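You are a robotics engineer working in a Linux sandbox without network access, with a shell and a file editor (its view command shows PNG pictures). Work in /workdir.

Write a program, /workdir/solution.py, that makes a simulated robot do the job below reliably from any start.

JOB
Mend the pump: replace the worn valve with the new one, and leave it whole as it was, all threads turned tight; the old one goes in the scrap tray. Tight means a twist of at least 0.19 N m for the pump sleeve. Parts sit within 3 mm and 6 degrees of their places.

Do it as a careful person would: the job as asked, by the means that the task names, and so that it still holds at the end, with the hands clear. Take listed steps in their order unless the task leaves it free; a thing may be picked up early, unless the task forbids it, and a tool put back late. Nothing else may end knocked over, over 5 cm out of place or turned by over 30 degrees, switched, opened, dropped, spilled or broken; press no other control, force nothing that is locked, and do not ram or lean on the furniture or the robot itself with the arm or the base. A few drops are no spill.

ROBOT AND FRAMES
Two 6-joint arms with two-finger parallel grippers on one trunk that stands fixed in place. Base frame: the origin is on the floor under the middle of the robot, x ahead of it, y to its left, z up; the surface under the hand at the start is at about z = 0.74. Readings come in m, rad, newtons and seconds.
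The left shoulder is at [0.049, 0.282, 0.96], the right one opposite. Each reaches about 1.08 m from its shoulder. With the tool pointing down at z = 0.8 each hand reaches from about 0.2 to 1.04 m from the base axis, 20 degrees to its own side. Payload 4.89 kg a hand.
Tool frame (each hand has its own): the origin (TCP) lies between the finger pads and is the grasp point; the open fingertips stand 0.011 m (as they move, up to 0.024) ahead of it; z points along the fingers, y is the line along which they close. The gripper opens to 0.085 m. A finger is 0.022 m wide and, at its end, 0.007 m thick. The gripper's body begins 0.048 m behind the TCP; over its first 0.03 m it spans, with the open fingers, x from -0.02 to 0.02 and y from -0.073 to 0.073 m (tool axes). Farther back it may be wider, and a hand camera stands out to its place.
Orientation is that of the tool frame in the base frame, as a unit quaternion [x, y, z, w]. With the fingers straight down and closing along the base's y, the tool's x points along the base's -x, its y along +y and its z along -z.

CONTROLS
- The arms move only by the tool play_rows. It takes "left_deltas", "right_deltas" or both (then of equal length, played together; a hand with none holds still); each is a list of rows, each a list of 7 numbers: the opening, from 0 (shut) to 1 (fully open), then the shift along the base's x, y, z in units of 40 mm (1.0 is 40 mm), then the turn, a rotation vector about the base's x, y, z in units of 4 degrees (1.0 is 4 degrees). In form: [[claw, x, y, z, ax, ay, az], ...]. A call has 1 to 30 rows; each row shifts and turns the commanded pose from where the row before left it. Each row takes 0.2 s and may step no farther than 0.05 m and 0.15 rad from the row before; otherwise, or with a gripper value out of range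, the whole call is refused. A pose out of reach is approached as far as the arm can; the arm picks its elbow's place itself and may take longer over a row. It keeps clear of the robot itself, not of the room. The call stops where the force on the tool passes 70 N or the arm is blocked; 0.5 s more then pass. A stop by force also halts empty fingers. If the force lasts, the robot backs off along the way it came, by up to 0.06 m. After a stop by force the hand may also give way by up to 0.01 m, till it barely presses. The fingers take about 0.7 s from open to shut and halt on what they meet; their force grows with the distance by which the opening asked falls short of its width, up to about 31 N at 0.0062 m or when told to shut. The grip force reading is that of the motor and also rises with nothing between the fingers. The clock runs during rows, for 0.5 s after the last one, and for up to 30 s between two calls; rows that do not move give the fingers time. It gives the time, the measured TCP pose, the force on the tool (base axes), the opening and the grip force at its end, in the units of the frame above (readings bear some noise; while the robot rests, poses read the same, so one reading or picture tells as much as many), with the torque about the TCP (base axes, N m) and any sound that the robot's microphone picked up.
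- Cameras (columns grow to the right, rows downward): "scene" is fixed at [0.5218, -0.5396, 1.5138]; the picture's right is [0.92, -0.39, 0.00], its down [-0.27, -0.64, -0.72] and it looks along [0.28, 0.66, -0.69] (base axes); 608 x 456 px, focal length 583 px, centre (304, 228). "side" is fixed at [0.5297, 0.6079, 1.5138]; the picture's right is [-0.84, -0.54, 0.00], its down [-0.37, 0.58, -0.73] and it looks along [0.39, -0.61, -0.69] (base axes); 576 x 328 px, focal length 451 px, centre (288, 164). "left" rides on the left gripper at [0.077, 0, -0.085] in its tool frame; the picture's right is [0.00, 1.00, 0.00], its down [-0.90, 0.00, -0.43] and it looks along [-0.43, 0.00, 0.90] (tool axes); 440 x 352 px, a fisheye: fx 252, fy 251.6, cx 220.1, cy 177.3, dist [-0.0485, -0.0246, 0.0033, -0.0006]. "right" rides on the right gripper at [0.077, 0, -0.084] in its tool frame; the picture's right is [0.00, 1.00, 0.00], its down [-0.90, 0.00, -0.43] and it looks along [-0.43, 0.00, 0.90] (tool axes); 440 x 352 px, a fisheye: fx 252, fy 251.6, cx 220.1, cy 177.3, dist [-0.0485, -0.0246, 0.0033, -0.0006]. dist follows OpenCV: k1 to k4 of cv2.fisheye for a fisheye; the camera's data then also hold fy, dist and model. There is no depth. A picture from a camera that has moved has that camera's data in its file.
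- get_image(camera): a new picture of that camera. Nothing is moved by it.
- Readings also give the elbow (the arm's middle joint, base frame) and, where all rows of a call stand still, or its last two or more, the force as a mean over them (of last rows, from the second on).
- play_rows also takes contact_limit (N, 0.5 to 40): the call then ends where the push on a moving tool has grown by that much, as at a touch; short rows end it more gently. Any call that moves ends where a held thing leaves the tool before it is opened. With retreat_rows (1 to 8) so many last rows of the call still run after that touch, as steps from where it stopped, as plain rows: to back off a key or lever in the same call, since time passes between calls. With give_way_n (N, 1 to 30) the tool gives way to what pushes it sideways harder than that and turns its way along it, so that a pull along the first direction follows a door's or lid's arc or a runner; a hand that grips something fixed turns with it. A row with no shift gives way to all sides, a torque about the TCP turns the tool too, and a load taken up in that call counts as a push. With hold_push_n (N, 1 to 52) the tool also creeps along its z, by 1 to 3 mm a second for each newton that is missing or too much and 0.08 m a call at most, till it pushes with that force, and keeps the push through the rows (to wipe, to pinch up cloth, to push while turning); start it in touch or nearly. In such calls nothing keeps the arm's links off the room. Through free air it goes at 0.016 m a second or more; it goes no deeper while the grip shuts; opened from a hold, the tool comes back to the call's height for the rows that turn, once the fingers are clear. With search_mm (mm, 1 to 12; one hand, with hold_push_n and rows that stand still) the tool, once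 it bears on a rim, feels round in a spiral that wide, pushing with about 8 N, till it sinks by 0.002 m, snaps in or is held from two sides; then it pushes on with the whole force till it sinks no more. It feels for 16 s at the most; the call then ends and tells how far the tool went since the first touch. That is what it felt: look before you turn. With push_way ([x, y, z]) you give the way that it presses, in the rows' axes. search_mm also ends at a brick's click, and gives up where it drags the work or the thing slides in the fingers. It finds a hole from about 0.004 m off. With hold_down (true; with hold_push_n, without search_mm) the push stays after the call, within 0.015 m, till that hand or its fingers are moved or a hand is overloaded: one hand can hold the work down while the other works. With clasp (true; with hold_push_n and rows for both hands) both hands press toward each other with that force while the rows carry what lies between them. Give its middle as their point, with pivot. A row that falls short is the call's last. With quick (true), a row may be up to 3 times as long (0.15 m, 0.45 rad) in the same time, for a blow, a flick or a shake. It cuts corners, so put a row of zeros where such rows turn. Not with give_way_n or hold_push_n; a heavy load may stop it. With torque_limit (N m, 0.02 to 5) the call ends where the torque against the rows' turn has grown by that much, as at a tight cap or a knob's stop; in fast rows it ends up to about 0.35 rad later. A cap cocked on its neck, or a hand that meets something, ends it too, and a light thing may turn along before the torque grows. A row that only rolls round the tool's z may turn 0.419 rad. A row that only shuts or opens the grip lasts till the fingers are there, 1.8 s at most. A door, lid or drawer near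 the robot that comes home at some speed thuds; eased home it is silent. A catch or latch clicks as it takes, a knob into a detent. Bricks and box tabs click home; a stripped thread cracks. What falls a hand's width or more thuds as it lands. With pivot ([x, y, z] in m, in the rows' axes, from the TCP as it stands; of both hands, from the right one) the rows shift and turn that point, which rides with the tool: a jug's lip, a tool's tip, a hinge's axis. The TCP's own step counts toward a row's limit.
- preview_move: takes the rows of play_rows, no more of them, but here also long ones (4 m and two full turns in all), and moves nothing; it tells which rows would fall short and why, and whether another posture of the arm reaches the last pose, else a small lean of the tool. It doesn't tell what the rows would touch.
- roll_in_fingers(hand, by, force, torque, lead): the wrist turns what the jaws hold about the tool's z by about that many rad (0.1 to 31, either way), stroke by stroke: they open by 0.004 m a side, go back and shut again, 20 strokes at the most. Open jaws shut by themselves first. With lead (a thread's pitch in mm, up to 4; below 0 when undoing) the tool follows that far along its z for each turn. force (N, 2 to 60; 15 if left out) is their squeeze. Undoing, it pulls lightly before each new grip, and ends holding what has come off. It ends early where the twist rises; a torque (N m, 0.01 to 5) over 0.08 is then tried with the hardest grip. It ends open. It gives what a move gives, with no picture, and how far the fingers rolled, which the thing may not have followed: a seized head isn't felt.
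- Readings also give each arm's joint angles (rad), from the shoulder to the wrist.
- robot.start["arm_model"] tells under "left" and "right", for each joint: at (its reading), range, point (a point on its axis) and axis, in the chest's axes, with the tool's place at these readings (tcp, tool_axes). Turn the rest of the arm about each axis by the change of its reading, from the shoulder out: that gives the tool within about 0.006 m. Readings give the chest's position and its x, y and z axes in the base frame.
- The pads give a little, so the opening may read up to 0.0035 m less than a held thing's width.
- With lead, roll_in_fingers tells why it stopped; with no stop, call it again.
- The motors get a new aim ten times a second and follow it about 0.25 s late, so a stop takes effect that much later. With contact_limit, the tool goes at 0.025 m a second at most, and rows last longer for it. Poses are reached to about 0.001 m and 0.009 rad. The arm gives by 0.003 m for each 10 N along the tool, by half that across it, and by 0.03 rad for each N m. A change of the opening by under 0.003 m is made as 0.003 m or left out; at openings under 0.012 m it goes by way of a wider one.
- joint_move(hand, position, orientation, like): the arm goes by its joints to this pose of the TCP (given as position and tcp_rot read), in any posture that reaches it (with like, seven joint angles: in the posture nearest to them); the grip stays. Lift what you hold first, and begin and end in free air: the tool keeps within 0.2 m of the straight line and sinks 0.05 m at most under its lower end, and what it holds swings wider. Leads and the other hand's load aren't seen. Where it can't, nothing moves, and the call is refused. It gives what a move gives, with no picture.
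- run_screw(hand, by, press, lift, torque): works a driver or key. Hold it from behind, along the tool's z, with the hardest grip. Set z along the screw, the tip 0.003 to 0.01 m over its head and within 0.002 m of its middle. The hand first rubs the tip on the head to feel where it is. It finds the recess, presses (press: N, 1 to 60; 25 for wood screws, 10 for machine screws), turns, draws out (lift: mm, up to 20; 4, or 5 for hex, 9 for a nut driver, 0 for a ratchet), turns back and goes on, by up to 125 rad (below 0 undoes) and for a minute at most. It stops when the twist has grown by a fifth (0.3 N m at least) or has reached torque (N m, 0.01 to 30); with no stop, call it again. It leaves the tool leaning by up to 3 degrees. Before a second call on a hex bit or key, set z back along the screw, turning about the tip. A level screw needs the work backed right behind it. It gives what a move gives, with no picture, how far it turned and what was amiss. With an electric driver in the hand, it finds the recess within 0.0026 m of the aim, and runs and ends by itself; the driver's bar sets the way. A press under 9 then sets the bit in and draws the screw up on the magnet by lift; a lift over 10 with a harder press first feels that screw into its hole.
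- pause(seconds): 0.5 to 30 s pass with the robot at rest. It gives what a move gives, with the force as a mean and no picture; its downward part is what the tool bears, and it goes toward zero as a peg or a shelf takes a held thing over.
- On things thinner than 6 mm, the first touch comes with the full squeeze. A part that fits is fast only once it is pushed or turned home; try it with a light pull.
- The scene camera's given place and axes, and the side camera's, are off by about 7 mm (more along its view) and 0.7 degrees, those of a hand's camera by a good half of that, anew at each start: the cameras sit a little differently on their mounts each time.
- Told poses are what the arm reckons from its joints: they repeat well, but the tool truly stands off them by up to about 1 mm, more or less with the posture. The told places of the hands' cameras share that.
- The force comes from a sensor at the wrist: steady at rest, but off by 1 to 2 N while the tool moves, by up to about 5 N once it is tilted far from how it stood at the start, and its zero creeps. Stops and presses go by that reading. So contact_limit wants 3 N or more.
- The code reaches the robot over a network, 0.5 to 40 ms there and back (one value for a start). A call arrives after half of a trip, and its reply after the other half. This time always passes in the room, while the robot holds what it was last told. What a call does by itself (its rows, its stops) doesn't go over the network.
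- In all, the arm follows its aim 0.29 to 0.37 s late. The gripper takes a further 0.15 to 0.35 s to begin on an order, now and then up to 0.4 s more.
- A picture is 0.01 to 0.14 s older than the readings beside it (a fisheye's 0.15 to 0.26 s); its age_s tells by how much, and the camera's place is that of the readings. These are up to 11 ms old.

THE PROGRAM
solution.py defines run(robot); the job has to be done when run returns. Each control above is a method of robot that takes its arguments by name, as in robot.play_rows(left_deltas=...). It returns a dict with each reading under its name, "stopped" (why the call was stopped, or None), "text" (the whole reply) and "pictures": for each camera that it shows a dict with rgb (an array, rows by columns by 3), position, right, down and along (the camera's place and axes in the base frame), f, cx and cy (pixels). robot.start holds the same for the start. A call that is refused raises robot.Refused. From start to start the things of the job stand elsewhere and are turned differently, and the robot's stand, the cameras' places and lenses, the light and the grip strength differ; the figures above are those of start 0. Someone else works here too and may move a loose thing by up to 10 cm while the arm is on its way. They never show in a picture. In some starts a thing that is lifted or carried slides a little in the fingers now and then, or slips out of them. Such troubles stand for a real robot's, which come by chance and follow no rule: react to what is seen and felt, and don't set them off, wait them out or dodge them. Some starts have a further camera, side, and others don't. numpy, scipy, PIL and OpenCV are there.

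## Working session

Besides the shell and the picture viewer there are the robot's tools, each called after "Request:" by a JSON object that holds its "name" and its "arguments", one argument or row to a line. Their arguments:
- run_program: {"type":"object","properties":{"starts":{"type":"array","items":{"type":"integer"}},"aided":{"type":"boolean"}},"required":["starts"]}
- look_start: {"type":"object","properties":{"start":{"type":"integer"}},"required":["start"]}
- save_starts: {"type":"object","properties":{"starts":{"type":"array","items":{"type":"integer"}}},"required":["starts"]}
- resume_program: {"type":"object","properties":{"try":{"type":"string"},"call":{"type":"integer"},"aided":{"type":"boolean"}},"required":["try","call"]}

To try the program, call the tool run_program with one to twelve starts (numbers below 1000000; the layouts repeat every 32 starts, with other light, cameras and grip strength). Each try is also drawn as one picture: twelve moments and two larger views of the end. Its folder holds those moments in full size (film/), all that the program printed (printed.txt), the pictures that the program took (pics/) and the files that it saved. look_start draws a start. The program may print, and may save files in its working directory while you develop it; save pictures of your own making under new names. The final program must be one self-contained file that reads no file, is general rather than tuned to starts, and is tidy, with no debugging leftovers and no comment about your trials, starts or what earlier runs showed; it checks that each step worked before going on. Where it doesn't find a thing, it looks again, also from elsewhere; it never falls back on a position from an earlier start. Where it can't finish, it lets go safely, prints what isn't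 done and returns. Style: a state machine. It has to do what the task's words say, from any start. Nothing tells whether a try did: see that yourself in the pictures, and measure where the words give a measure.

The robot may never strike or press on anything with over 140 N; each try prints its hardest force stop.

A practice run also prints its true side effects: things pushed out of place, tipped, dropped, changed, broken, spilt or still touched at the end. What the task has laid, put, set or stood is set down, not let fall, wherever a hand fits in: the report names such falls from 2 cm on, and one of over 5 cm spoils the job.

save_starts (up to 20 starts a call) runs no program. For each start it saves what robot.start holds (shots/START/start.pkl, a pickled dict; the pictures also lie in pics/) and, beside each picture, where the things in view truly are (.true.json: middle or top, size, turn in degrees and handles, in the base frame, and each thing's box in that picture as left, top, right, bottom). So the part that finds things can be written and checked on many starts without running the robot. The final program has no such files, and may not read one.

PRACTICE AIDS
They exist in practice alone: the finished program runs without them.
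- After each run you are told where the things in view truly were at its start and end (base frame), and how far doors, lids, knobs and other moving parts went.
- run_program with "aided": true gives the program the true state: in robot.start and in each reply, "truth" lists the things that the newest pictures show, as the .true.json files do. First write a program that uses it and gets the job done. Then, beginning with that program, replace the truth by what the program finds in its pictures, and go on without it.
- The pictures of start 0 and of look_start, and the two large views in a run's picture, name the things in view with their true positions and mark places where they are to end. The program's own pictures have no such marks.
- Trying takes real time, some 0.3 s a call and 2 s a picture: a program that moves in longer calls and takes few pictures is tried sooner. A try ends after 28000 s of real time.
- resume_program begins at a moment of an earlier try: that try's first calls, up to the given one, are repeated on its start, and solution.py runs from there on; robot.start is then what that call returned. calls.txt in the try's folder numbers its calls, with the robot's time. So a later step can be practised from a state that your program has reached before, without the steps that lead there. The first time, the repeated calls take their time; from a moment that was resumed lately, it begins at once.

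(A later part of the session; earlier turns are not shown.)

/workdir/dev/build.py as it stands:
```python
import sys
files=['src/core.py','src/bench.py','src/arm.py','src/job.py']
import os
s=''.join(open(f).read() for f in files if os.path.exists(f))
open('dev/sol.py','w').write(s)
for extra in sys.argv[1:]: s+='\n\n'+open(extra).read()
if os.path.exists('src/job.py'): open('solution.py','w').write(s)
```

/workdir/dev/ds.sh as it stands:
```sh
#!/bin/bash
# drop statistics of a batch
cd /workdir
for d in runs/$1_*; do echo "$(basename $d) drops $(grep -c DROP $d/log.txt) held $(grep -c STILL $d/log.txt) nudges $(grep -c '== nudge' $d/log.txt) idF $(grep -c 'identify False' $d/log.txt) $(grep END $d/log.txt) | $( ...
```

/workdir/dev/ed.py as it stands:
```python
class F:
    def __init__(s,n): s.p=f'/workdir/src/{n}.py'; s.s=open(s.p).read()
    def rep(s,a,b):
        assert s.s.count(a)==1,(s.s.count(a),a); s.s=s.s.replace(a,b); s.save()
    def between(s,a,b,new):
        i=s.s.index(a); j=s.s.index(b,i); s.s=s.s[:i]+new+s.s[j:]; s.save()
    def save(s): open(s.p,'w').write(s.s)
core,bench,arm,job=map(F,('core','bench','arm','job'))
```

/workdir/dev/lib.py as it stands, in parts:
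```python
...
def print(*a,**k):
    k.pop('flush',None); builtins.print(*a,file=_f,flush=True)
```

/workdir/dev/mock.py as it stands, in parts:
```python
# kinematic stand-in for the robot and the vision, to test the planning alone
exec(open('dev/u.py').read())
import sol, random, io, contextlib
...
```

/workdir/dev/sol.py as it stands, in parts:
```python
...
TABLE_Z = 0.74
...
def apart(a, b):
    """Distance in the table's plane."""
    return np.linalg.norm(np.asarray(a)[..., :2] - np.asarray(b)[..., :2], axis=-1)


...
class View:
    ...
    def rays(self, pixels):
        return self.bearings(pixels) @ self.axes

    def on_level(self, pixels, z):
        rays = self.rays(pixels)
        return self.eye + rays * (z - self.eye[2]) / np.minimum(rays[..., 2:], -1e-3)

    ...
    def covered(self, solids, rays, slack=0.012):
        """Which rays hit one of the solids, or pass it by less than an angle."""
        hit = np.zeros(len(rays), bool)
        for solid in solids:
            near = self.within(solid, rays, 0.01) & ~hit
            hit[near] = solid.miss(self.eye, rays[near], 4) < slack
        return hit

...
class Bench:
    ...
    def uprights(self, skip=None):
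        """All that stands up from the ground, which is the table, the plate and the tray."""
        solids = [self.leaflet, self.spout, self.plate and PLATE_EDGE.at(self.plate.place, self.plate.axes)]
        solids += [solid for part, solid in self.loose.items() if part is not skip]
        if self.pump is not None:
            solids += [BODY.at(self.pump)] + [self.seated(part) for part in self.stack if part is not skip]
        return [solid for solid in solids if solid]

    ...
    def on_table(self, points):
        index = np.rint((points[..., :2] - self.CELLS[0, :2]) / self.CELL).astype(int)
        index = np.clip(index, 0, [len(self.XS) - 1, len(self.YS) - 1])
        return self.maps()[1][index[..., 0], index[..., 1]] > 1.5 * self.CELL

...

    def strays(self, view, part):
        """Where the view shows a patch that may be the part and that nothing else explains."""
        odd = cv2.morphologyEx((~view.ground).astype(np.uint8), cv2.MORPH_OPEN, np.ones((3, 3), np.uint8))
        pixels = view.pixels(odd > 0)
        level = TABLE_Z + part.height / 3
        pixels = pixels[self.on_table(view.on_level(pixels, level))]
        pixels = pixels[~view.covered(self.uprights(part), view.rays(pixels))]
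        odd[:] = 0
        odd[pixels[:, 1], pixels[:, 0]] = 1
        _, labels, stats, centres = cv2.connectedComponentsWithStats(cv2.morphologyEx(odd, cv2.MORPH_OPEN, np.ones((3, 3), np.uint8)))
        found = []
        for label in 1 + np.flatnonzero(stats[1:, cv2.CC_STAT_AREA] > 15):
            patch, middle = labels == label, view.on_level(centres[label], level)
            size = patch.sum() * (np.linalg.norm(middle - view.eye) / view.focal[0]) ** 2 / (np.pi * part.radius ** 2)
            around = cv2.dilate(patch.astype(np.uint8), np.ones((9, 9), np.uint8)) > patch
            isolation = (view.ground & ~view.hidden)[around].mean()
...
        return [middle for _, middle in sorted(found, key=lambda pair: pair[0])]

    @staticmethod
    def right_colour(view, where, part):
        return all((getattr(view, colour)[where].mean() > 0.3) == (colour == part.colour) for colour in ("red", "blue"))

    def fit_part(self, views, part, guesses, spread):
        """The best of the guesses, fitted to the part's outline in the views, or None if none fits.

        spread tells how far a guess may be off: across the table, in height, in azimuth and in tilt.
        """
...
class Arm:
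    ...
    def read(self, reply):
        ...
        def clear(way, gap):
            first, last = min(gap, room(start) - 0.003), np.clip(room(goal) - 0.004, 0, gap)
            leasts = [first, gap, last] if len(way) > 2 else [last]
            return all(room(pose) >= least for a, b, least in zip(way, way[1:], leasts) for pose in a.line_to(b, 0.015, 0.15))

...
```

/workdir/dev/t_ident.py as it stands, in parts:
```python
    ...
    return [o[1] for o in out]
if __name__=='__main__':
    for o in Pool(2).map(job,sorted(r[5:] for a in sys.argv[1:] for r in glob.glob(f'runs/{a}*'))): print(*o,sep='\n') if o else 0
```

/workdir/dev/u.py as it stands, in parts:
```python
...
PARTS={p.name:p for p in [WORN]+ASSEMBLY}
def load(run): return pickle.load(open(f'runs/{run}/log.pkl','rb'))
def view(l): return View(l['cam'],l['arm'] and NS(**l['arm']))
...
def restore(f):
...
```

Request:
{"name": "run_program", "arguments": {
  "starts": [176,177,179,180,181,182,183,184,185,186,187,188],
  "aided": true
}}

```text
start 176: the program ran to its end; ended at 471 s after 270 calls; force stops 0; side effects: none; picture: runs/033_start176/film.png
truly, at the start (base frame, m): new valve middle [0.777, -0.001, 0.757], turned -99.0 degrees; pump plunger middle [0.69, 0.1, 0.875], turned -90.0 degrees; pump sleeve middle [0.69, 0.1, 0.842], turned -90.0 degrees; scrap tray top [0.655, -0.089, 0.744], turned -107.0 degrees; scrap tray middle [0.655, -0.089, 0.751], turned -107.0 degrees
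truly, at the end (base frame, m): new valve middle [0.777, -0.001, 0.757], turned -99.0 degrees; valve guide middle [0.465, 0.063, 0.754], turned 102.0 degrees; pump bellows middle [0.58, 0.23, 0.763], turned -90.0 degrees; pump plunger middle [0.69, 0.241, 0.757], turned -90.0 degrees; pump sleeve middle [0.551, 0.1, 0.771], turned -90.0 degrees; worn valve middle [0.69, 0.1, 0.829], turned -116.0 degrees; scrap tray top [0.655, -0.089, 0.744], turned -107.0 degrees
Stopped, because the arm fell short of its aim. Not done: the worn valve isn't in the tray; the new valve isn't in the pump; the valve guide isn't in the pump; the pump bellows isn't in the pump; the pump plunger isn't in the pump; the pump sleeve isn't in the pump; the sleeve isn't proven tight.

start 177: the program ran to its end; ended at 864 s after 495 calls; force stops 0; side effects: none; picture: runs/033_start177/film.png
truly, at the start (base frame, m): new valve middle [0.882, 0.115, 0.757], turned -113.0 degrees; pump plunger middle [0.79, 0.1, 0.875], turned -90.0 degrees; pump sleeve middle [0.79, 0.1, 0.842], turned -90.0 degrees; scrap tray top [0.907, -0.119, 0.744], turned 132.0 degrees
truly, at the end (base frame, m): new valve middle [0.79, 0.099, 0.828], turned 5.0 degrees; pump plunger middle [0.79, 0.1, 0.875], turned -60.0 degrees; pump sleeve middle [0.79, 0.1, 0.842], turned -53.0 degrees; worn valve middle [0.907, -0.122, 0.761], turned -31.0 degrees; scrap tray top [0.907, -0.119, 0.744], turned 132.0 degrees
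The pump is mended: the new valve is in, the sleeve is tight and the worn valve lies in the tray.

start 179: the program ran to its end; ended at 1011 s after 590 calls; force stops 0; side effects: none; picture: runs/033_start179/film.png
truly, at the start (base frame, m): new valve middle [0.973, -0.003, 0.757], turned -115.0 degrees; pump plunger middle [0.79, 0.1, 0.875], turned -90.0 degrees; pump sleeve middle [0.79, 0.1, 0.842], turned -90.0 degrees; scrap tray top [0.771, -0.166, 0.744], turned -28.0 degrees; scrap tray middle [0.771, -0.166, 0.751], turned -28.0 degrees
truly, at the end (base frame, m): new valve middle [0.79, 0.1, 0.828], turned -44.0 degrees; pump bellows middle [0.79, 0.1, 0.842], turned -59.0 degrees; pump plunger middle [0.79, 0.1, 0.875], turned -58.0 degrees; pump sleeve middle [0.98, -0.115, 0.768], turned 135.0 degrees; worn valve middle [0.774, -0.173, 0.761], turned -90.0 degrees; scrap tray top [0.769, -0.171, 0.744], turned -27.0 degrees
Stopped, because the step 'pick_up' kept failing. Not done: the pump sleeve isn't in the pump; the sleeve isn't proven tight.

start 180: the program ran to its end; ended at 808 s after 476 calls; force stops 0; side effects: none; picture: runs/033_start180/film.png
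truly, at the start (base frame, m): new valve middle [0.912, 0.046, 0.757], turned 67.0 degrees; pump plunger middle [0.84, 0.2, 0.875], turned -90.0 degrees; pump sleeve middle [0.84, 0.2, 0.842], turned -90.0 degrees; scrap tray top [0.813, 0.035, 0.744], turned 102.0 degrees
truly, at the end (base frame, m): new valve middle [0.912, 0.046, 0.757], turned 67.0 degrees; valve guide middle [0.814, 0.306, 0.754], turned -49.0 degrees; pump bellows middle [0.721, 0.321, 0.763], turned -90.0 degrees; pump plunger middle [0.821, 0.525, 0.757], turned -89.0 degrees; pump sleeve middle [0.701, 0.201, 0.771], turned -91.0 degrees; worn valve middle [0.841, 0.197, 0.831], turned -89.0 degrees; scrap tray top [0.813, 0.035, 0.744], turned 102.0 degrees
Stopped, because the worn valve wasn't found. Not done: the worn valve isn't in the tray; the new valve isn't in the pump; the valve guide isn't in the pump; the pump bellows isn't in the pump; the pump plunger isn't in the pump; the pump sleeve isn't in the pump; the sleeve isn't proven tight.

start 181: the program ran to its end; ended at 346 s after 193 calls; force stops 0; side effects: none; picture: runs/033_start181/film.png
truly, at the start (base frame, m): new valve middle [0.896, -0.187, 0.757], turned -27.0 degrees; pump plunger middle [0.79, 0.05, 0.875], turned -90.0 degrees; pump sleeve middle [0.79, 0.05, 0.842], turned -90.0 degrees; scrap tray top [0.658, -0.05, 0.744], turned -154.0 degrees; scrap tray middle [0.658, -0.05, 0.751], turned -154.0 degrees
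truly, at the end (base frame, m): new valve middle [0.896, -0.187, 0.757], turned -27.0 degrees; valve guide middle [0.79, 0.051, 0.829], turned -91.0 degrees; pump bellows middle [0.559, 0.159, 0.763], turned -85.0 degrees; pump plunger middle [0.759, 0.215, 0.757], turned 157.0 degrees; pump sleeve middle [0.65, 0.099, 0.771], turned -90.0 degrees; worn valve middle [0.79, 0.05, 0.828], turned -90.0 degrees; scrap tray top [0.658, -0.05, 0.744], turned -154.0 degrees
Stopped, because the pump bellows didn't meet the ground where it should. Not done: the worn valve isn't in the tray; the new valve isn't in the pump; the pump bellows isn't in the pump; the pump plunger isn't in the pump; the pump sleeve isn't in the pump; the sleeve isn't proven tight.

start 182: the program ran to its end; ended at 611 s after 338 calls; force stops 0; side effects: none; picture: runs/033_start182/film.png
truly, at the start (base frame, m): new valve middle [0.855, -0.123, 0.757], turned -22.0 degrees; pump plunger middle [0.79, 0.05, 0.875], turned -90.0 degrees; pump sleeve middle [0.79, 0.05, 0.842], turned -90.0 degrees; scrap tray top [0.699, -0.12, 0.744], turned 159.0 degrees
truly, at the end (base frame, m): new valve middle [0.855, -0.123, 0.757], turned -22.0 degrees; valve guide middle [0.591, 0.0, 0.754], turned -91.0 degrees; pump bellows middle [0.645, 0.185, 0.763], turned -61.0 degrees; pump plunger middle [0.79, 0.211, 0.757], turned -90.0 degrees; pump sleeve middle [0.673, 0.068, 0.771], turned -65.0 degrees; worn valve middle [0.801, 0.051, 0.83], turned -71.0 degrees; scrap tray top [0.699, -0.12, 0.744], turned 159.0 degrees
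Stopped, because the arm fell short of its aim. Not done: the worn valve isn't in the tray; the new valve isn't in the pump; the valve guide isn't in the pump; the pump bellows isn't in the pump; the pump plunger isn't in the pump; the pump sleeve isn't in the pump; the sleeve isn't proven tight.

start 183: the program ran to its end; ended at 639 s after 411 calls; force stops 0; side effects: none; picture: runs/033_start183/film.png
truly, at the start (base frame, m): new valve middle [0.831, 0.114, 0.757], turned 79.0 degrees; pump plunger middle [0.69, 0.1, 0.875], turned -90.0 degrees; pump sleeve middle [0.69, 0.1, 0.842], turned -90.0 degrees; scrap tray top [0.876, -0.133, 0.744], turned 81.0 degrees
truly, at the end (base frame, m): new valve middle [0.69, 0.1, 0.828], turned 40.0 degrees; valve guide middle [0.69, 0.1, 0.829], turned -13.0 degrees; pump bellows middle [0.687, 0.301, 0.763], turned -68.0 degrees; pump plunger middle [0.658, -0.054, 0.757], turned -91.0 degrees; pump sleeve middle [0.551, 0.101, 0.771], turned -96.0 degrees; worn valve middle [0.876, -0.136, 0.761], turned -165.0 degrees; scrap tray top [0.876, -0.133, 0.744], turned 81.0 degrees
Stopped, because the pump bellows didn't meet the ground where it should. Not done: the pump bellows isn't in the pump; the pump plunger isn't in the pump; the pump sleeve isn't in the pump; the sleeve isn't proven tight.

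start 184: the program ran to its end; ended at 1274 s after 795 calls; force stops 0; side effects: none; picture: runs/033_start184/film.png
truly, at the start (base frame, m): new valve middle [0.628, 0.105, 0.757], turned 100.0 degrees; pump plunger middle [0.74, 0.15, 0.875], turned -90.0 degrees; pump sleeve middle [0.74, 0.15, 0.842], turned -90.0 degrees; scrap tray top [0.861, -0.188, 0.744], turned -70.0 degrees; scrap tray middle [0.861, -0.188, 0.751], turned -70.0 degrees
truly, at the end (base frame, m): new valve middle [0.821, 0.108, 0.757], turned 61.0 degrees; valve guide middle [0.82, 0.108, 0.758], turned -82.0 degrees; pump bellows middle [0.891, 0.157, 0.759], turned -15.0 degrees; pump plunger middle [0.856, 0.068, 0.757], turned -17.0 degrees; pump sleeve middle [0.855, 0.069, 0.771], turned -160.0 degrees; worn valve middle [0.862, -0.188, 0.761], turned -104.0 degrees; scrap tray top [0.861, -0.188, 0.744], turned -70.0 degrees
Stopped, because the arm fell short of its aim. Not done: the pump sleeve isn't in the pump; the sleeve isn't proven tight.

start 185: the program ran to its end; ended at 391 s after 230 calls; force stops 0; side effects: none; picture: runs/033_start185/film.png
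truly, at the start (base frame, m): new valve middle [0.903, 0.144, 0.757], turned -30.0 degrees; pump plunger middle [0.79, 0.15, 0.875], turned -90.0 degrees; pump sleeve middle [0.79, 0.15, 0.842], turned -90.0 degrees; scrap tray top [0.818, -0.041, 0.744], turned 3.0 degrees
truly, at the end (base frame, m): new valve middle [0.903, 0.144, 0.757], turned -30.0 degrees; valve guide middle [0.79, 0.149, 0.829], turned -90.0 degrees; pump bellows middle [0.725, 0.352, 0.758], turned -99.0 degrees; pump plunger middle [0.65, 0.22, 0.757], turned -90.0 degrees; pump sleeve middle [0.65, 0.108, 0.771], turned -44.0 degrees; worn valve middle [0.79, 0.15, 0.828], turned -90.0 degrees; scrap tray top [0.818, -0.041, 0.744], turned 3.0 degrees
Stopped, because the step 'set_down' kept failing. Not done: the worn valve isn't in the tray; the new valve isn't in the pump; the pump bellows isn't in the pump; the pump plunger isn't in the pump; the pump sleeve isn't in the pump; the sleeve isn't proven tight.

start 186: the program ran to its end; ended at 527 s after 326 calls; force stops 0; side effects: none; picture: runs/033_start186/film.png
truly, at the start (base frame, m): new valve middle [0.906, 0.24, 0.757], turned 108.0 degrees; pump plunger middle [0.79, 0.2, 0.875], turned -90.0 degrees; pump sleeve middle [0.79, 0.2, 0.842], turned -90.0 degrees; scrap tray top [0.859, -0.05, 0.744], turned 42.0 degrees; scrap tray middle [0.859, -0.05, 0.751], turned 42.0 degrees
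truly, at the end (base frame, m): new valve middle [0.906, 0.24, 0.757], turned 108.0 degrees; valve guide middle [0.69, 0.361, 0.754], turned 143.0 degrees; pump bellows middle [0.751, 0.023, 0.763], turned -89.0 degrees; pump plunger middle [0.794, 0.361, 0.757], turned 35.0 degrees; pump sleeve middle [0.647, 0.164, 0.771], turned 12.0 degrees; worn valve middle [0.79, 0.2, 0.828], turned -90.0 degrees; scrap tray top [0.859, -0.05, 0.744], turned 42.0 degrees
Stopped, because the step 'pick_up' kept failing. Not done: the worn valve isn't in the tray; the new valve isn't in the pump; the valve guide isn't in the pump; the pump bellows isn't in the pump; the pump plunger isn't in the pump; the pump sleeve isn't in the pump; the sleeve isn't proven tight.

start 187: the program ran to its end; ended at 890 s after 501 calls; force stops 0; side effects: pump valve worn was dropped, not set down; picture: runs/033_start187/film.png
truly, at the start (base frame, m): new valve middle [0.79, 0.129, 0.757], turned -29.0 degrees; pump plunger middle [0.79, 0.25, 0.875], turned -90.0 degrees; pump sleeve middle [0.79, 0.25, 0.842], turned -90.0 degrees; scrap tray top [0.776, 0.003, 0.744], turned 141.0 degrees
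truly, at the end (base frame, m): new valve middle [0.79, 0.25, 0.828], turned -42.0 degrees; pump plunger middle [0.79, 0.25, 0.875], turned -129.0 degrees; pump sleeve middle [0.79, 0.25, 0.842], turned -48.0 degrees; worn valve middle [0.738, 0.002, 0.753], turned 17.0 degrees; scrap tray top [0.776, 0.003, 0.744], turned 141.0 degrees
The pump is mended: the new valve is in, the sleeve is tight and the worn valve lies in the tray.

start 188: the program ran to its end; ended at 452 s after 241 calls; force stops 0; side effects: pump valve worn was dropped, not set down; picture: runs/033_start188/film.png
truly, at the start (base frame, m): new valve middle [0.801, 0.088, 0.757], turned -49.0 degrees; pump plunger middle [0.89, 0.2, 0.875], turned -90.0 degrees; pump sleeve middle [0.89, 0.2, 0.842], turned -90.0 degrees; scrap tray top [0.889, -0.024, 0.744], turned 172.0 degrees
truly, at the end (base frame, m): new valve middle [0.801, 0.088, 0.757], turned -49.0 degrees; valve guide middle [0.709, 0.1, 0.754], turned -90.0 degrees; pump bellows middle [0.762, 0.313, 0.763], turned -90.0 degrees; pump plunger middle [0.849, 0.36, 0.757], turned -90.0 degrees; pump sleeve middle [0.758, 0.199, 0.771], turned -84.0 degrees; worn valve middle [0.864, 0.101, 0.749], turned 112.0 degrees; scrap tray top [0.888, -0.028, 0.744], turned 173.0 degrees
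Stopped, because the worn valve is out of reach. Not done: the worn valve isn't in the tray; the new valve isn't in the pump; the valve guide isn't in the pump; the pump bellows isn't in the pump; the pump plunger isn't in the pump; the pump sleeve isn't in the pump; the sleeve isn't proven tight.
```

```bash
cd /workdir && dev/ds.sh 033 | cut -c1-90; cat > dev/last.sh <<'E'
#!/bin/bash
# the lines after the last deliberate drop
f=/workdir/runs/$1/log.txt; n=$(grep -n DROP $f | tail -${3:-1} | head -1 | cut -d: -f1); echo "--- $1"; tail -n +$n $f | grep -v "slipped\|== recover" | cut -c1-150 | sed 's/Setback//; s/ t=[0-9]* call / #/' | uniq | head -${2:-16}
E
chmod +x dev/last.sh; for r in 176 180 182; do dev/last.sh 033_start$r 12; done
```

```text
033_start176 drops 3 held 0 nudges 0 idF 21 END t=471 calls 270 real 262 | Stopped, becaus
033_start177 drops 9 held 1 nudges 0 idF 0 END t=864 calls 495 real 450 | The pump is mend
033_start179 drops 9 held 3 nudges 4 idF 15 END t=1012 calls 590 real 545 | Stopped, becau
033_start180 drops 3 held 0 nudges 0 idF 79 END t=808 calls 476 real 460 | Stopped, becaus
033_start181 drops 2 held 1 nudges 0 idF 0 END t=346 calls 193 real 184 | Stopped, because
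033_start182 drops 5 held 0 nudges 0 idF 25 END t=611 calls 338 real 355 | Stopped, becaus
033_start183 drops 6 held 2 nudges 0 idF 0 END t=639 calls 411 real 330 | Stopped, because
033_start184 drops 8 held 3 nudges 0 idF 44 END t=1274 calls 795 real 696 | Stopped, becau
033_start185 drops 2 held 1 nudges 0 idF 0 END t=391 calls 230 real 225 | Stopped, because
033_start186 drops 4 held 0 nudges 1 idF 0 END t=527 calls 326 real 286 | Stopped, because
033_start187 drops 9 held 0 nudges 0 idF 0 END t=890 calls 501 real 454 | The pump is mend
033_start188 drops 3 held 0 nudges 8 idF 0 END t=452 calls 241 real 254 | Stopped, because
--- 033_start176
   DROP worn valve set_down at [0.68  0.045 0.89 ] off pump 0.056 call 135
== search worn valve None #140
   identify False 27 [0.686 0.041 0.751] ([0.69, 0.1, 0.829], 5)
   identify False 28 [0.686 0.041 0.751] ([0.69, 0.1, 0.829], 5)
   identify False 34 [1.17  0.58  0.751] ([0.69, 0.1, 0.829], 5)
   identify False 35 [1.17  0.58  0.751] ([0.69, 0.1, 0.829], 5)
   identify False 38 [1.161 0.288 0.751] ([0.69, 0.1, 0.829], 5)
   identify False 39 [1.161 0.288 0.751] ([0.69, 0.1, 0.829], 5)
   identify False 44 [ 0.595 -0.567  0.751] ([0.69, 0.1, 0.829], 5)
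   identify False 45 [ 0.595 -0.567  0.751] ([0.69, 0.1, 0.829], 5)
   identify False 48 [ 0.81  -0.568  0.751] ([0.69, 0.1, 0.829], 5)
   identify False 49 [ 0.81  -0.568  0.751] ([0.69, 0.1, 0.829], 5)
--- 033_start180
   DROP worn valve set_down at [0.83  0.143 0.888] off pump 0.057 call 135
== search worn valve None #140
   identify False 29 [0.436 0.151 0.751] ([0.841, 0.197, 0.831], 18)
   identify False 30 [0.436 0.151 0.751] ([0.841, 0.197, 0.831], 18)
   identify False 32 [0.433 0.066 0.751] ([0.841, 0.197, 0.831], 18)
   identify False 33 [0.433 0.066 0.751] ([0.841, 0.197, 0.831], 18)
   identify False 41 [ 1.309 -0.368  0.751] ([0.841, 0.197, 0.831], 18)
   identify False 42 [ 1.309 -0.368  0.751] ([0.841, 0.197, 0.831], 18)
   identify False 44 [ 1.31  -0.279  0.751] ([0.841, 0.197, 0.831], 18)
   identify False 45 [ 1.31  -0.279  0.751] ([0.841, 0.197, 0.831], 18)
   identify False 50 [ 0.895 -0.472  0.751] ([0.841, 0.197, 0.831], 18)
   identify False 51 [ 0.895 -0.472  0.751] ([0.841, 0.197, 0.831], 18)
--- 033_start182
   DROP worn valve set_down at [ 0.764 -0.001  0.889] off pump 0.057 call 191
== search worn valve None #196
   identify False 43 [0.666 0.229 0.751] ([0.801, 0.051, 0.83], 62)
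   identify False 44 [0.666 0.229 0.751] ([0.801, 0.051, 0.83], 62)
   identify False 47 [ 1.265 -0.48   0.751] ([0.801, 0.051, 0.83], 62)
   identify False 48 [ 1.265 -0.48   0.751] ([0.801, 0.051, 0.83], 62)
   identify False 50 [ 1.261 -0.533  0.751] ([0.801, 0.051, 0.83], 62)
   identify False 51 [ 1.261 -0.533  0.751] ([0.801, 0.051, 0.83], 62)
   identify False 54 [1.044 0.729 0.751] ([0.801, 0.051, 0.83], 62)
   identify False 57 [ 0.975 -0.006  0.751] ([0.801, 0.051, 0.83], 62)
   identify False 58 [ 0.975 -0.006  0.751] ([0.801, 0.051, 0.83], 62)
   identify False 61 [ 0.877 -0.604  0.751] ([0.801, 0.051, 0.83], 62)
```

```bash
cd /workdir && dev/last.sh 033_start181 14 2; dev/last.sh 033_start181 14;  dev/last.sh 033_start183 22; dev/last.sh 033_start185 26 2
```

```text
--- 033_start181
   DROP pump plunger set_down at [0.791 0.211 0.922] off pump 0.159 call 67
== search pump plunger None #72
   identify True 16 [0.821 0.273 0.751] at [0.8144, 0.2741, 0.757] tilt 180 az -180 err [3.4, 2.1, 0.0] truetilt 180
== pick_up pump plunger aside #81
   plan left on its side [0.805 0.274 0.78 ] yaw 0 lean -40
   track True at [0.8149, 0.2741, 0.757] tilt 180 az -180 err [3.9, 2.1, 0.0] truetilt 180
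   track True at [0.8154, 0.2737, 0.757] tilt 180 az 180 err [4.4, 1.7, 0.0] truetilt 180
   take True 0.0456 [-3.7, -0.0, 10.9] y -0.7
== set_down pump plunger aside #90
   feel -4.3 off [-0.1, -0.4] F [1.7, -3.5, 3.9] w 0.0456 yaw 0 lean 37 [0.749, 0.208, 0.761]
== search pump plunger None #98
   identify True 21 [0.758 0.207 0.751] at [0.7514, 0.2096, 0.7623] tilt 100 az 180 err [2.4, 1.6, 1.3] truetilt 103
== pick_up pump plunger aside #107
   plan left aside [0.736 0.21  0.776] yaw -0 lean -20
--- 033_start181
   DROP pump bellows set_down at [0.65  0.21  0.801] off pump 0.213 call 141
   STILL HELD
  !! feel_down ('dev: drop failed')
  !! ('dev: drop failed')
== set_down pump bellows aside #144
   feel 18.4 off [0.3, -0.3] F [0.5, 0.2, 0.8] w 0.0375 yaw 0 lean 0 [0.659, 0.249, 0.763]
  !! ("the pump bellows didn't meet the ground where it should")
== set_down pump bellows aside #150
   feel 18.2 off [0.1, 0.2] F [0.4, -0.3, 1.3] w 0.0375 yaw 0 lean 0 [0.609, 0.199, 0.763]
  !! ("the pump bellows didn't meet the ground where it should")
== set_down pump bellows aside #156
   feel 18.5 off [0.1, -0.2] F [-0.1, -0.1, 0.4] w 0.0375 yaw 0 lean 0 [0.549, 0.049, 0.763]
  !! ("the pump bellows didn't meet the ground where it should")
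== set_down pump bellows aside #161
--- 033_start183
   DROP pump bellows set_down at [0.69  0.261 0.8  ] off pump 0.162 call 363
   STILL HELD
  !! feel_down ('dev: drop failed')
  !! ('dev: drop failed')
== set_down pump bellows aside #366
   feel 17.7 off [0.2, 0.2] F [-0.3, -0.7, 0.5] w 0.0376 yaw 0 lean 0 [0.647, 0.261, 0.763]
  !! ("the pump bellows didn't meet the ground where it should")
== set_down pump bellows aside #372
   feel 17.6 off [0.2, -0.1] F [-0.1, -0.5, -0.1] w 0.0376 yaw 0 lean 0 [0.727, 0.261, 0.763]
  !! ("the pump bellows didn't meet the ground where it should")
== set_down pump bellows aside #378
   feel 17.8 off [0.7, 0.1] F [-0.3, -0.7, 0.9] w 0.0376 yaw 0 lean 0 [0.607, 0.26, 0.763]
  !! ("the pump bellows didn't meet the ground where it should")
== set_down pump bellows aside #384
   feel 17.6 off [-0.1, 0.3] F [-0.8, -1.2, 0.7] w 0.0376 yaw 0 lean 0 [0.767, 0.261, 0.763]
  !! ("the pump bellows didn't meet the ground where it should")
== set_down pump bellows aside #390
   feel 17.9 off [0.3, 0.5] F [-0.7, -0.8, 0.5] w 0.0376 yaw 0 lean 0 [0.517, -0.009, 0.763]
  !! ("the pump bellows didn't meet the ground where it should")
== set_down pump bellows aside #398
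   feel 17.7 off [-0.2, 0.2] F [-0.3, -0.6, 0.0] w 0.0376 yaw 0 lean 0 [0.686, 0.301, 0.763]
  !! ("the pump bellows didn't meet the ground where it should")
--- 033_start185
   DROP pump sleeve set_down at [0.65  0.15  0.905] off pump 0.141 call 48
== search pump sleeve None #53
   identify True 15 [0.668 0.263 0.761] at [0.6547, 0.2657, 0.771] tilt 180 az 180 err [2.7, -0.3, 0.0] truetilt 180
== pick_up pump sleeve aside #62
   plan left on its side [0.646 0.266 0.802] yaw 0 lean -40
   track True at [0.6564, 0.2666, 0.771] tilt 180 az 180 err [4.4, 0.6, 0.0] truetilt 180
   track False at [0.6564, 0.2666, 0.771] tilt 180 az 180 err [4.4, 0.6, 0.0] truetilt 180
== search pump sleeve None #72
   identify True 20 [0.662 0.256 0.761] at [0.654, 0.2647, 0.771] tilt 180 az 180 err [2.0, -1.3, 0.0] truetilt 180
== pick_up pump sleeve aside #81
   plan left on its side [0.647 0.269 0.802] yaw -30 lean -40
   track True at [0.6548, 0.2653, 0.771] tilt 180 az 180 err [2.8, -0.7, 0.0] truetilt 180
   track True at [0.6546, 0.2653, 0.771] tilt 180 az 180 err [2.6, -0.7, 0.0] truetilt 180
   take True 0.0555 [-5.1, 0.0, 4.6] y 0.5
== set_down pump sleeve aside #90
   feel -3.2 off [-0.2, -0.1] F [0.7, 0.2, 1.1] w 0.0555 yaw -45 lean 48 [0.643, 0.115, 0.768]
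== search pump sleeve None #98
   identify True 25 [0.642 0.105 0.761] at [0.6354, 0.1049, 0.7694] tilt 91 az 135 err [1.4, -1.1, 2.4] truetilt 90
== pick_up pump sleeve aside #107
   plan left aside [0.629 0.112 0.782] yaw -45 lean -20
   track True at [0.6345, 0.1058, 0.7694] tilt 91 az 136 err [0.5, -0.2, 2.4] truetilt 90
   track True at [0.6347, 0.1055, 0.7694] tilt 91 az 136 err [0.7, -0.5, 2.4] truetilt 90
   take True 0.0551 [-34.4, 0.0, 25.0] y 0.0
== set_down pump sleeve aside #116
   feel -1.0 off [0.6, -0.7] F [1.5, 1.3, 1.4] w 0.0551 yaw -75 lean 61 [0.65, 0.111, 0.775]
   track True at [0.6512, 0.1058, 0.771] tilt 0 az -0 err [1.2, -2.2, -0.0] truetilt 0
```

```bash
cd /workdir && dev/last.sh 033_start179 40 1 | grep -v "^== \(pick\|search\)"; dev/last.sh 033_start186 44 | grep -v "^== \(pick\|search\)";  dev/last.sh 033_start188 20 | grep -v "^== \(pick\|search\)"
```

```text
--- 033_start179
   DROP pump plunger put_in at [0.791 0.1   0.909] off pump 0.000 call 409
   STILL HELD
  !! ('dev: drop failed')
== set_down pump plunger pump #412
   feel 13.3 off [0.8, -0.1] F [0.5, 0.6, 0.4] w 0.0365 yaw 0 lean 0 [0.66, 0.01, 0.757]
   track True at [0.661, 0.0101, 0.757] tilt 0 az 180 err [1.0, 0.1, 0.0] truetilt 0
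   plan left pump [0.661 0.01  0.778] yaw -30 lean 0
   track True at [0.6612, 0.01, 0.757] tilt 0 az 0 err [1.2, 0.0, 0.0] truetilt 0
   track True at [0.661, 0.0101, 0.757] tilt 0 az 0 err [1.0, 0.1, -0.0] truetilt 0
   take True 0.036 [0.3, 0.0, 37.5] y 0.2
== put_in pump plunger pump #432
   feel 0.0 off [0.0, -0.1] F [0.8, 0.3, 1.4] w 0.036 yaw 0 lean -0 [0.79, 0.1, 0.875]
== check_seat pump plunger pump #441
   feel 0.8 off [0.2, -0.1] F [0.9, 0.3, 0.8] w 0.0135 yaw 0 lean 0 [0.79, 0.1, 0.875]
   plan right aside [ 1.001 -0.155  0.789] yaw 15 lean -20
   track True at [1.004, -0.1583, 0.771] tilt 0 az 0 err [-3.0, -5.3, 4.0] truetilt 90
   track True at [1.0097, -0.1613, 0.771] tilt 0 az 0 err [-0.3, -6.3, 4.0] truetilt 90
   plan right aside [ 1.003 -0.16   0.788] yaw -15 lean -30
   track False at [1.0097, -0.1613, 0.771] tilt 0 az 0 err [-0.3, -6.3, 4.0] truetilt 90
   identify False 78 [ 1.28  -0.444  0.761] ([1.01, -0.155, 0.767], 90)
   identify False 79 [ 1.28  -0.444  0.761] ([1.01, -0.155, 0.767], 90)
   identify True 81 [ 0.981 -0.145  0.761] at [1.0043, -0.1535, 0.7623] tilt 90 az 74 err [-5.7, 1.5, -4.7] truetilt 90
   !! no grip
== nudge pump sleeve aside #486
   identify True 84 [ 1.049 -0.267  0.761] at [1.0263, -0.2617, 0.7733] tilt 96 az 133 err [0.3, 3.3, 6.3] truetilt 90
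   !! no grip
== nudge pump sleeve aside #504
   identify True 87 [ 1.04  -0.31   0.761] at [1.0289, -0.3006, 0.7683] tilt 90 az 119 err [1.9, -0.6, 1.3] truetilt 90
   !! no grip
== nudge pump sleeve aside #519
--- 033_start186
   DROP valve guide set_down at [0.683 0.306 0.902] off pump 0.152 call 217
   identify True 42 [0.716 0.211 0.749] at [0.7153, 0.2112, 0.7566] tilt 117 az 78 err [-0.7, -1.8, 2.6] truetilt 111
   !! no grip
== nudge valve guide aside #231
   identify True 45 [0.718 0.322 0.749] at [0.7152, 0.3241, 0.756] tilt 117 az 89 err [0.2, -1.9, 2.0] truetilt 111
   plan left on its side [0.715 0.336 0.77 ] yaw -91 lean -20
   track True at [0.7147, 0.3225, 0.756] tilt 117 az 90 err [-0.3, -3.5, 2.0] truetilt 111
   track True at [0.7144, 0.325, 0.756] tilt 117 az 90 err [-0.6, -1.0, 2.0] truetilt 111
   take True 0.0207 [-18.7, -0.0, 13.1] y -1.3
== set_down valve guide aside #254
   feel 2.7 off [0.0, -0.0] F [-0.5, -0.5, 1.9] w 0.0207 yaw 0 lean -13 [0.691, 0.36, 0.755]
   identify True 50 [0.695 0.362 0.749] at [0.6921, 0.3596, 0.7571] tilt 123 az 167 err [2.1, -1.4, 3.1] truetilt 111
   plan left aside [0.675 0.364 0.767] yaw -13 lean -40
   track True at [0.6908, 0.3594, 0.7571] tilt 123 az 174 err [0.8, -1.6, 3.1] truetilt 111
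   track True at [0.6761, 0.366, 0.7571] tilt 123 az 174 err [-13.9, 5.0, 3.1] truetilt 111
   plan left aside [0.659 0.368 0.767] yaw -6 lean -40
   track True at [0.6856, 0.3604, 0.7571] tilt 123 az 177 err [-4.4, -0.6, 3.1] truetilt 111
   plan left aside [0.668 0.361 0.767] yaw -3 lean -40
   track True at [0.6862, 0.36, 0.7571] tilt 123 az 179 err [-3.8, -1.0, 3.1] truetilt 111
   track True at [0.6798, 0.3616, 0.7571] tilt 123 az 178 err [-10.2, 0.6, 3.1] truetilt 111
   plan left aside [0.662 0.362 0.767] yaw -2 lean -40
   track True at [0.686, 0.3599, 0.7571] tilt 123 az 179 err [-4.0, -1.1, 3.1] truetilt 111
   plan left aside [0.669 0.36  0.767] yaw -1 lean -40
   track True at [0.6867, 0.36, 0.7571] tilt 123 az 178 err [-3.3, -1.0, 3.1] truetilt 111
   track True at [0.6802, 0.3612, 0.7571] tilt 123 az 178 err [-9.8, 0.2, 3.1] truetilt 111
   plan left aside [0.663 0.362 0.767] yaw -2 lean -40
   track True at [0.686, 0.3601, 0.7571] tilt 123 az 179 err [-4.0, -0.9, 3.1] truetilt 111
   track True at [0.6803, 0.3613, 0.7571] tilt 123 az 178 err [-9.7, 0.3, 3.1] truetilt 111
== give_up valve guide aside #325
END t=527 calls 326 real 286
--- 033_start188
   DROP worn valve set_down at [0.877 0.014 0.888] off pump 0.187 call 136
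   identify True 26 [0.859 0.098 0.751] at [0.863, 0.1012, 0.7504] tilt 106 az 32 err [-1.0, 0.2, 1.4] truetilt 104
   !! no grip
== nudge worn valve tray #150
  !! OutOfReach('the worn valve is out of reach')
   identify True 29 [0.86  0.099 0.751] at [0.8629, 0.1006, 0.7506] tilt 106 az 30 err [-1.1, -0.4, 1.6] truetilt 104
   !! no grip
== nudge worn valve tray #162
  !! OutOfReach('the worn valve is out of reach')
   identify True 32 [0.859 0.098 0.751] at [0.8631, 0.1006, 0.7506] tilt 106 az 31 err [-0.9, -0.4, 1.6] truetilt 104
   !! no grip
== nudge worn valve tray #174
  !! OutOfReach('the worn valve is out of reach')
```

```bash
cd /workdir && dev/last.sh 033_start185 12; grep -n "DROP\|furniture\|pump True\|survey\|measure" runs/033_start184/log.txt | cut -c1-120; grep -n "sleeve" runs/033_start179/log.txt | cut -c1-140 | sed -n '1,14p'
```

```text
--- 033_start185
   DROP pump bellows set_down at [0.791 0.31  0.801] off pump 0.160 call 160
   STILL HELD
  !! feel_down ('dev: drop failed')
  !! ('dev: drop failed')
== set_down pump bellows aside #163
   feel 18.0 off [0.4, 0.4] F [0.3, 0.4, 1.3] w 0.0366 yaw 0 lean -0 [0.834, 0.309, 0.763]
  !! ("the pump bellows didn't meet the ground where it should")
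== set_down pump bellows aside #169
   feel 18.2 off [-0.3, 0.6] F [0.8, 0.2, 0.8] w 0.0366 yaw 0 lean -0 [0.753, 0.31, 0.763]
  !! ("the pump bellows didn't meet the ground where it should")
== set_down pump bellows aside #174
   feel 18.0 off [0.1, -0.3] F [0.2, 0.3, 0.9] w 0.0366 yaw 0 lean -0 [0.714, 0.309, 0.763]
1:== survey None None t=0 call 0
2:   furniture [0.752 0.151 0.74 ] [ 0.866 -0.169  0.74 ] (array([1.021, 0.175, 0.74 ]), -97) None
3:== measure None None t=8 call 9
4:   pump True [0.7407 0.1499 0.74  ] mount [2.9, 4.3, 3.7, -5.8, -4.2, -2.1] err [0.7, -0.1]
5:   furniture [0.74069274 0.14987618 0.74      ] [ 0.863 -0.187  0.74 ] (array([1.014, 0.175, 0.74 ]), -103) [1.008, 0.
26:   DROP pump bellows set_down at [ 0.709 -0.009  0.792] off pump 0.162 call 88
44:   DROP worn valve set_down at [0.56  0.04  0.792] off pump 0.211 call 133
67:   DROP new valve put_in at [0.74  0.15  0.862] off pump 0.000 call 184
90:   DROP valve guide put_in at [0.741 0.15  0.889] off pump 0.000 call 239
102:   DROP pump bellows put_in at [0.74  0.149 0.908] off pump 0.001 call 262
149:   DROP pump plunger put_in at [0.74  0.209 0.921] off pump 0.059 call 387
160:   DROP pump plunger set_down at [0.62  0.085 0.8  ] off pump 0.137 call 415
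197:   DROP pump sleeve put_in at [0.74  0.15  0.948] off pump 0.000 call 514
8:== take_off pump sleeve aside t=44 call 35
13:== set_down pump sleeve aside t=123 call 45
15:   DROP pump sleeve set_down at [0.68  0.099 0.96 ] off pump 0.112 call 48
17:== recover pump sleeve aside t=132 call 49
18:== search pump sleeve None t=136 call 53
166:== pick_up pump sleeve pump t=694 call 447
170:== recover pump sleeve pump t=708 call 454
171:== pick_up pump sleeve pump t=712 call 458
174:== recover pump sleeve pump t=716 call 461
175:== search pump sleeve None t=720 call 465
180:== pick_up pump sleeve aside t=762 call 486
182:== nudge pump sleeve aside t=762 call 486
183:== search pump sleeve None t=788 call 492
185:== pick_up pump sleeve aside t=826 call 504
```

```bash
cd /workdir && sed -n '102,148p;197,225p' runs/033_start184/log.txt | grep -v "slipped\|track True\|plan left" | cut -c1-150| sed 's/Setback//; s/ t=[0-9]* call / #/'; sed -n 18,22p runs/033_start179/log.txt | cut -c1-150
```

```text
   DROP pump bellows put_in at [0.74  0.149 0.908] off pump 0.001 call 262
== recover pump bellows pump #263
== check_seat pump bellows pump #267
   feel 11.1 off [0.5, -0.3] F [0.6, -0.6, 1.1] w 0.025 yaw 0 lean 0 [0.736, 0.142, 0.851]
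== take_off pump bellows aside #272
== check_seat pump bellows aside #279
   feel 11.8 off [0.1, 0.5] F [1.2, -1.0, 0.4] w 0.024 yaw 0 lean 0 [0.736, 0.143, 0.851]
== take_off pump bellows aside #284
   take True 0.0381 [-0.2, 0.0, 42.7] y 0.4
== set_down pump bellows aside #291
   feel 8.1 off [0.3, 0.5] F [-0.2, -1.3, 0.6] w 0.0381 yaw 0 lean -0 [0.592, 0.09, 0.768]
== take_off valve guide aside #302
   take False 0.0099 False y 0.1
== check_seat valve guide aside #311
   feel None off [-0.2, -0.5] F [0.7, -0.8, 0.4] w 0.0147 yaw 0 lean 0 [0.559, 0.086, 0.754]
== search valve guide None #317
   identify True 40 [0.559 0.086 0.749] at [0.5604, 0.0858, 0.754] tilt 0 az 180 err [1.4, -0.2, 0.0] truetilt 0
== pick_up valve guide pump #326
   take True 0.0208 [-0.6, 0.0, 39.7] y 0.4
== put_in valve guide pump #335
   feel -0.2 off [0.4, -0.2] F [0.4, -0.9, 0.6] w 0.0208 yaw 0 lean -0 [0.74, 0.149, 0.829]
== check_seat valve guide pump #345
   feel 0.3 off [0.0, 0.5] F [0.3, -0.9, 1.4] w 0.0147 yaw 0 lean 0 [0.74, 0.149, 0.829]
== pick_up pump bellows pump #351
   take True 0.0381 [-0.8, 0.0, 43.1] y 0.2
== put_in pump bellows pump #360
   feel 0.1 off [0.3, -0.1] F [0.4, -1.1, 1.2] w 0.0381 yaw 0 lean 0 [0.739, 0.15, 0.842]
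== check_seat pump bellows pump #370
   feel 0.4 off [0.4, -0.2] F [0.8, -1.1, 1.7] w 0.024 yaw 0 lean 0 [0.739, 0.149, 0.842]
== pick_up pump plunger pump #375
   take True 0.0365 [-0.2, 0.0, 37.2] y 0.4
== put_in pump plunger pump #384
   sound ['thud']
   DROP pump sleeve put_in at [0.74  0.15  0.948] off pump 0.000 call 514
== recover pump sleeve pump #515
== check_seat pump sleeve pump #519
   feel None off [0.2, -0.2] F [1.1, -0.9, 0.4] w 0.0429 yaw 0 lean 0 [0.855, 0.069, 0.771]
== search pump sleeve None #525
   identify False 69 [0.833 0.089 0.761] ([0.855, 0.069, 0.771], 180)
   identify False 70 [0.837 0.083 0.761] ([0.855, 0.069, 0.771], 180)
   identify False 70 [0.837 0.083 0.761] ([0.855, 0.069, 0.771], 180)
   identify False 73 [0.832 0.089 0.761] ([0.855, 0.069, 0.771], 180)
   identify False 74 [0.837 0.084 0.761] ([0.855, 0.069, 0.771], 180)
   identify False 74 [0.837 0.084 0.761] ([0.855, 0.069, 0.771], 180)
   identify False 77 [0.831 0.091 0.761] ([0.855, 0.069, 0.771], 180)
   identify False 78 [0.837 0.084 0.761] ([0.855, 0.069, 0.771], 180)
   identify False 78 [0.837 0.084 0.761] ([0.855, 0.069, 0.771], 180)
   identify False 81 [0.833 0.089 0.761] ([0.855, 0.069, 0.771], 180)
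   identify False 82 [0.837 0.084 0.761] ([0.855, 0.069, 0.771], 180)
   identify False 82 [0.837 0.084 0.761] ([0.855, 0.069, 0.771], 180)
   identify False 85 [0.83  0.092 0.761] ([0.855, 0.069, 0.771], 180)
   identify False 86 [0.837 0.084 0.761] ([0.855, 0.069, 0.771], 180)
   identify False 86 [0.837 0.084 0.761] ([0.855, 0.069, 0.771], 180)
   identify False 88 [1.011 0.822 0.761] ([0.855, 0.069, 0.771], 180)
   identify False 89 [1.011 0.822 0.761] ([0.855, 0.069, 0.771], 180)
   identify False 89 [1.011 0.822 0.761] ([0.855, 0.069, 0.771], 180)
   identify False 92 [0.762 0.821 0.761] ([0.855, 0.069, 0.771], 180)
   identify False 96 [ 0.747 -0.516  0.761] ([0.855, 0.069, 0.771], 180)
   identify False 97 [ 0.747 -0.516  0.761] ([0.855, 0.069, 0.771], 180)
   identify False 97 [ 0.747 -0.516  0.761] ([0.855, 0.069, 0.771], 180)
   identify False 100 [0.828 0.093 0.761] ([0.855, 0.069, 0.771], 180)
== search pump sleeve None t=136 call 53
   identify False 15 [0.988 0.591 0.761] ([1.007, -0.153, 0.767], 90)
   identify False 18 [ 0.995 -0.402  0.761] ([1.007, -0.153, 0.767], 90)
   identify False 19 [ 0.995 -0.402  0.761] ([1.007, -0.153, 0.767], 90)
   identify False 19 [ 0.995 -0.402  0.761] ([1.007, -0.153, 0.767], 90)
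```

View /workdir/runs/033_start184/film.png

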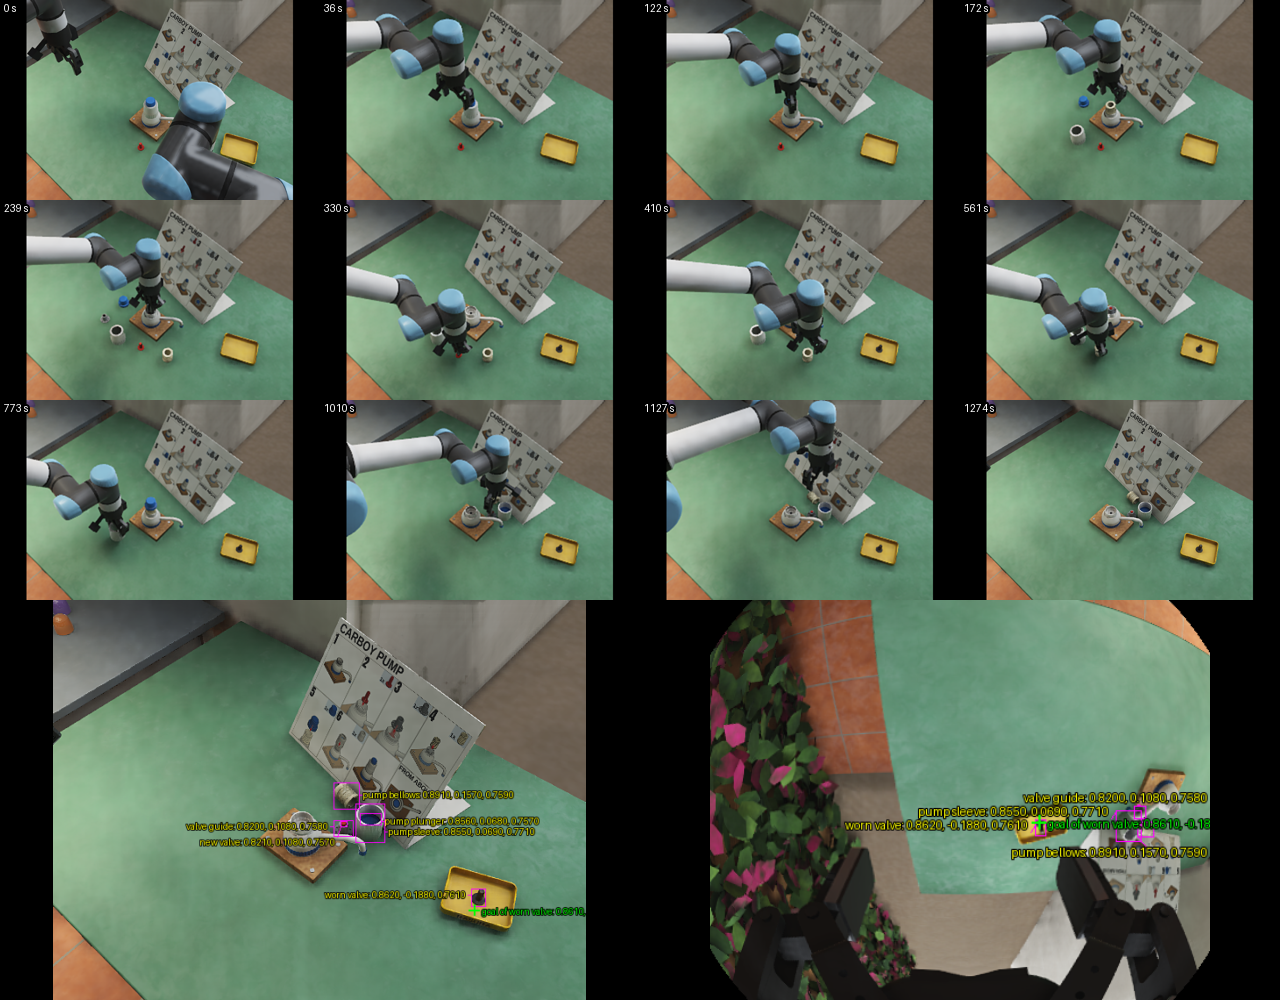

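```bash
cd /workdir && cat > /tmp/e.py <<'E'
exec(open('dev/ed.py').read())
bench.between('''    def strays(''','''    @staticmethod''','''    def strays(self, view, part):
        """Where the view shows a patch that may be the part and that nothing else explains, the likeliest first."""
        level, speck = TABLE_Z + part.height / 3, np.ones((3, 3), np.uint8)
        pixels = np.moveaxis(np.indices(view.size), 0, -1).swapaxes(0, 1)
        table = self.on_table(view.on_level(pixels, level)) & ~view.hidden
        odd = cv2.morphologyEx((table & ~view.ground).astype(np.uint8), cv2.MORPH_OPEN, speck)
        odd[odd > 0] = ~view.covered(self.uprights(part), view.rays(pixels[odd > 0]))
        _, labels, stats, centres = cv2.connectedComponentsWithStats(cv2.morphologyEx(odd, cv2.MORPH_OPEN, speck))
        found = []
        for label in 1 + np.flatnonzero(stats[1:, cv2.CC_STAT_AREA] > 15):
            patch, middle = labels == label, view.on_level(centres[label], level)
            size = patch.sum() * (np.linalg.norm(middle - view.eye) / view.focal[0]) ** 2 / (np.pi * part.radius ** 2)
            isolation = (table & view.ground)[cv2.dilate(patch.astype(np.uint8), speck, iterations=4) > patch].mean()
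            if 0.35 < size < 3 and isolation > 0.3 and self.right_colour(view, patch, part):
                found.append((abs(np.log(size / 1.3)) - 3 * isolation, middle))
        return [middle for _, middle in sorted(found, key=lambda pair: pair[0])]

''')
E
python3 /tmp/e.py; python3 dev/build.py; cat > dev/t_stray.py <<'E'
import re
src=open('dev/sol.py').read().replace("                found.append((abs(np.log(size / 1.3))","                DBG.append((size,isolation,middle,(table|~view.hidden&False)[cv2.dilate(patch.astype(np.uint8), speck, iterations=4) > patch].mean()))\n                found.append((abs(np.log(size / 1.3))")+"\nDBG=[]\n"
open('/tmp/sol.py','w').write(src)
exec(open('dev/u.py').read().replace("['dev']","['/tmp']"))
from multiprocessing import Pool
def job(run):
    L=load(run); out=[]; T={}
    for i,l in enumerate(L):
        for t in l['truth'] or []:
            if 'centre' in t: T[t['name']]=t
        if l['state']=='search' and l.get('snap') and l['part'] in T and i%2==0:
            j,d=restore(l['snap']); DBG.clear(); v=view(l); j.bench.strays(v,PARTS[l['part']])
            for s,iso,m,tb in DBG: out.append((run,i,apart(m,T[l['part']]['centre'])<.04,s,iso,tb,*m[:2],np.linalg.norm(m-v.eye)))
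    return out
if __name__=='__main__':
    R=sum(Pool(2).map(job,sorted(r[5:] for a in sys.argv[1:] for r in glob.glob(f'runs/{a}*'))),[]); pickle.dump(R,open('/tmp/R.pkl','wb'))
    for tv in (True,False):
        a=np.array([r[3:] for r in R if r[2]==tv]); print(tv,len(a),'iso',np.histogram(a[:,1],np.arange(.3,1.01,.1))[0],'tb',np.histogram(a[:,2],np.arange(.3,1.01,.1))[0],'dist',np.histogram(a[:,5],np.arange(.1,1.01,.1))[0],'size',np.histogram(a[:,0],[.35,.5,.7,1,1.5,2,3])[0])
E
time python3 dev/t_stray.py 033 026
```

```text
True 234 iso [  2   2   5  15  21  14 175] tb [  0   0   3   0   1   3 227] dist [ 46 114  66   7   1   0   0   0   0] size [  3  11  48 118  54   0]
False 272 iso [ 37 155  41  10   8   5  16] tb [ 11  70 117  23  10   2  39] dist [ 3 60 43 59 59 30 13  5  0] size [42 25 60 47 39 59]
real	0m17.731s
user	0m29.406s
sys	0m2.246s
```

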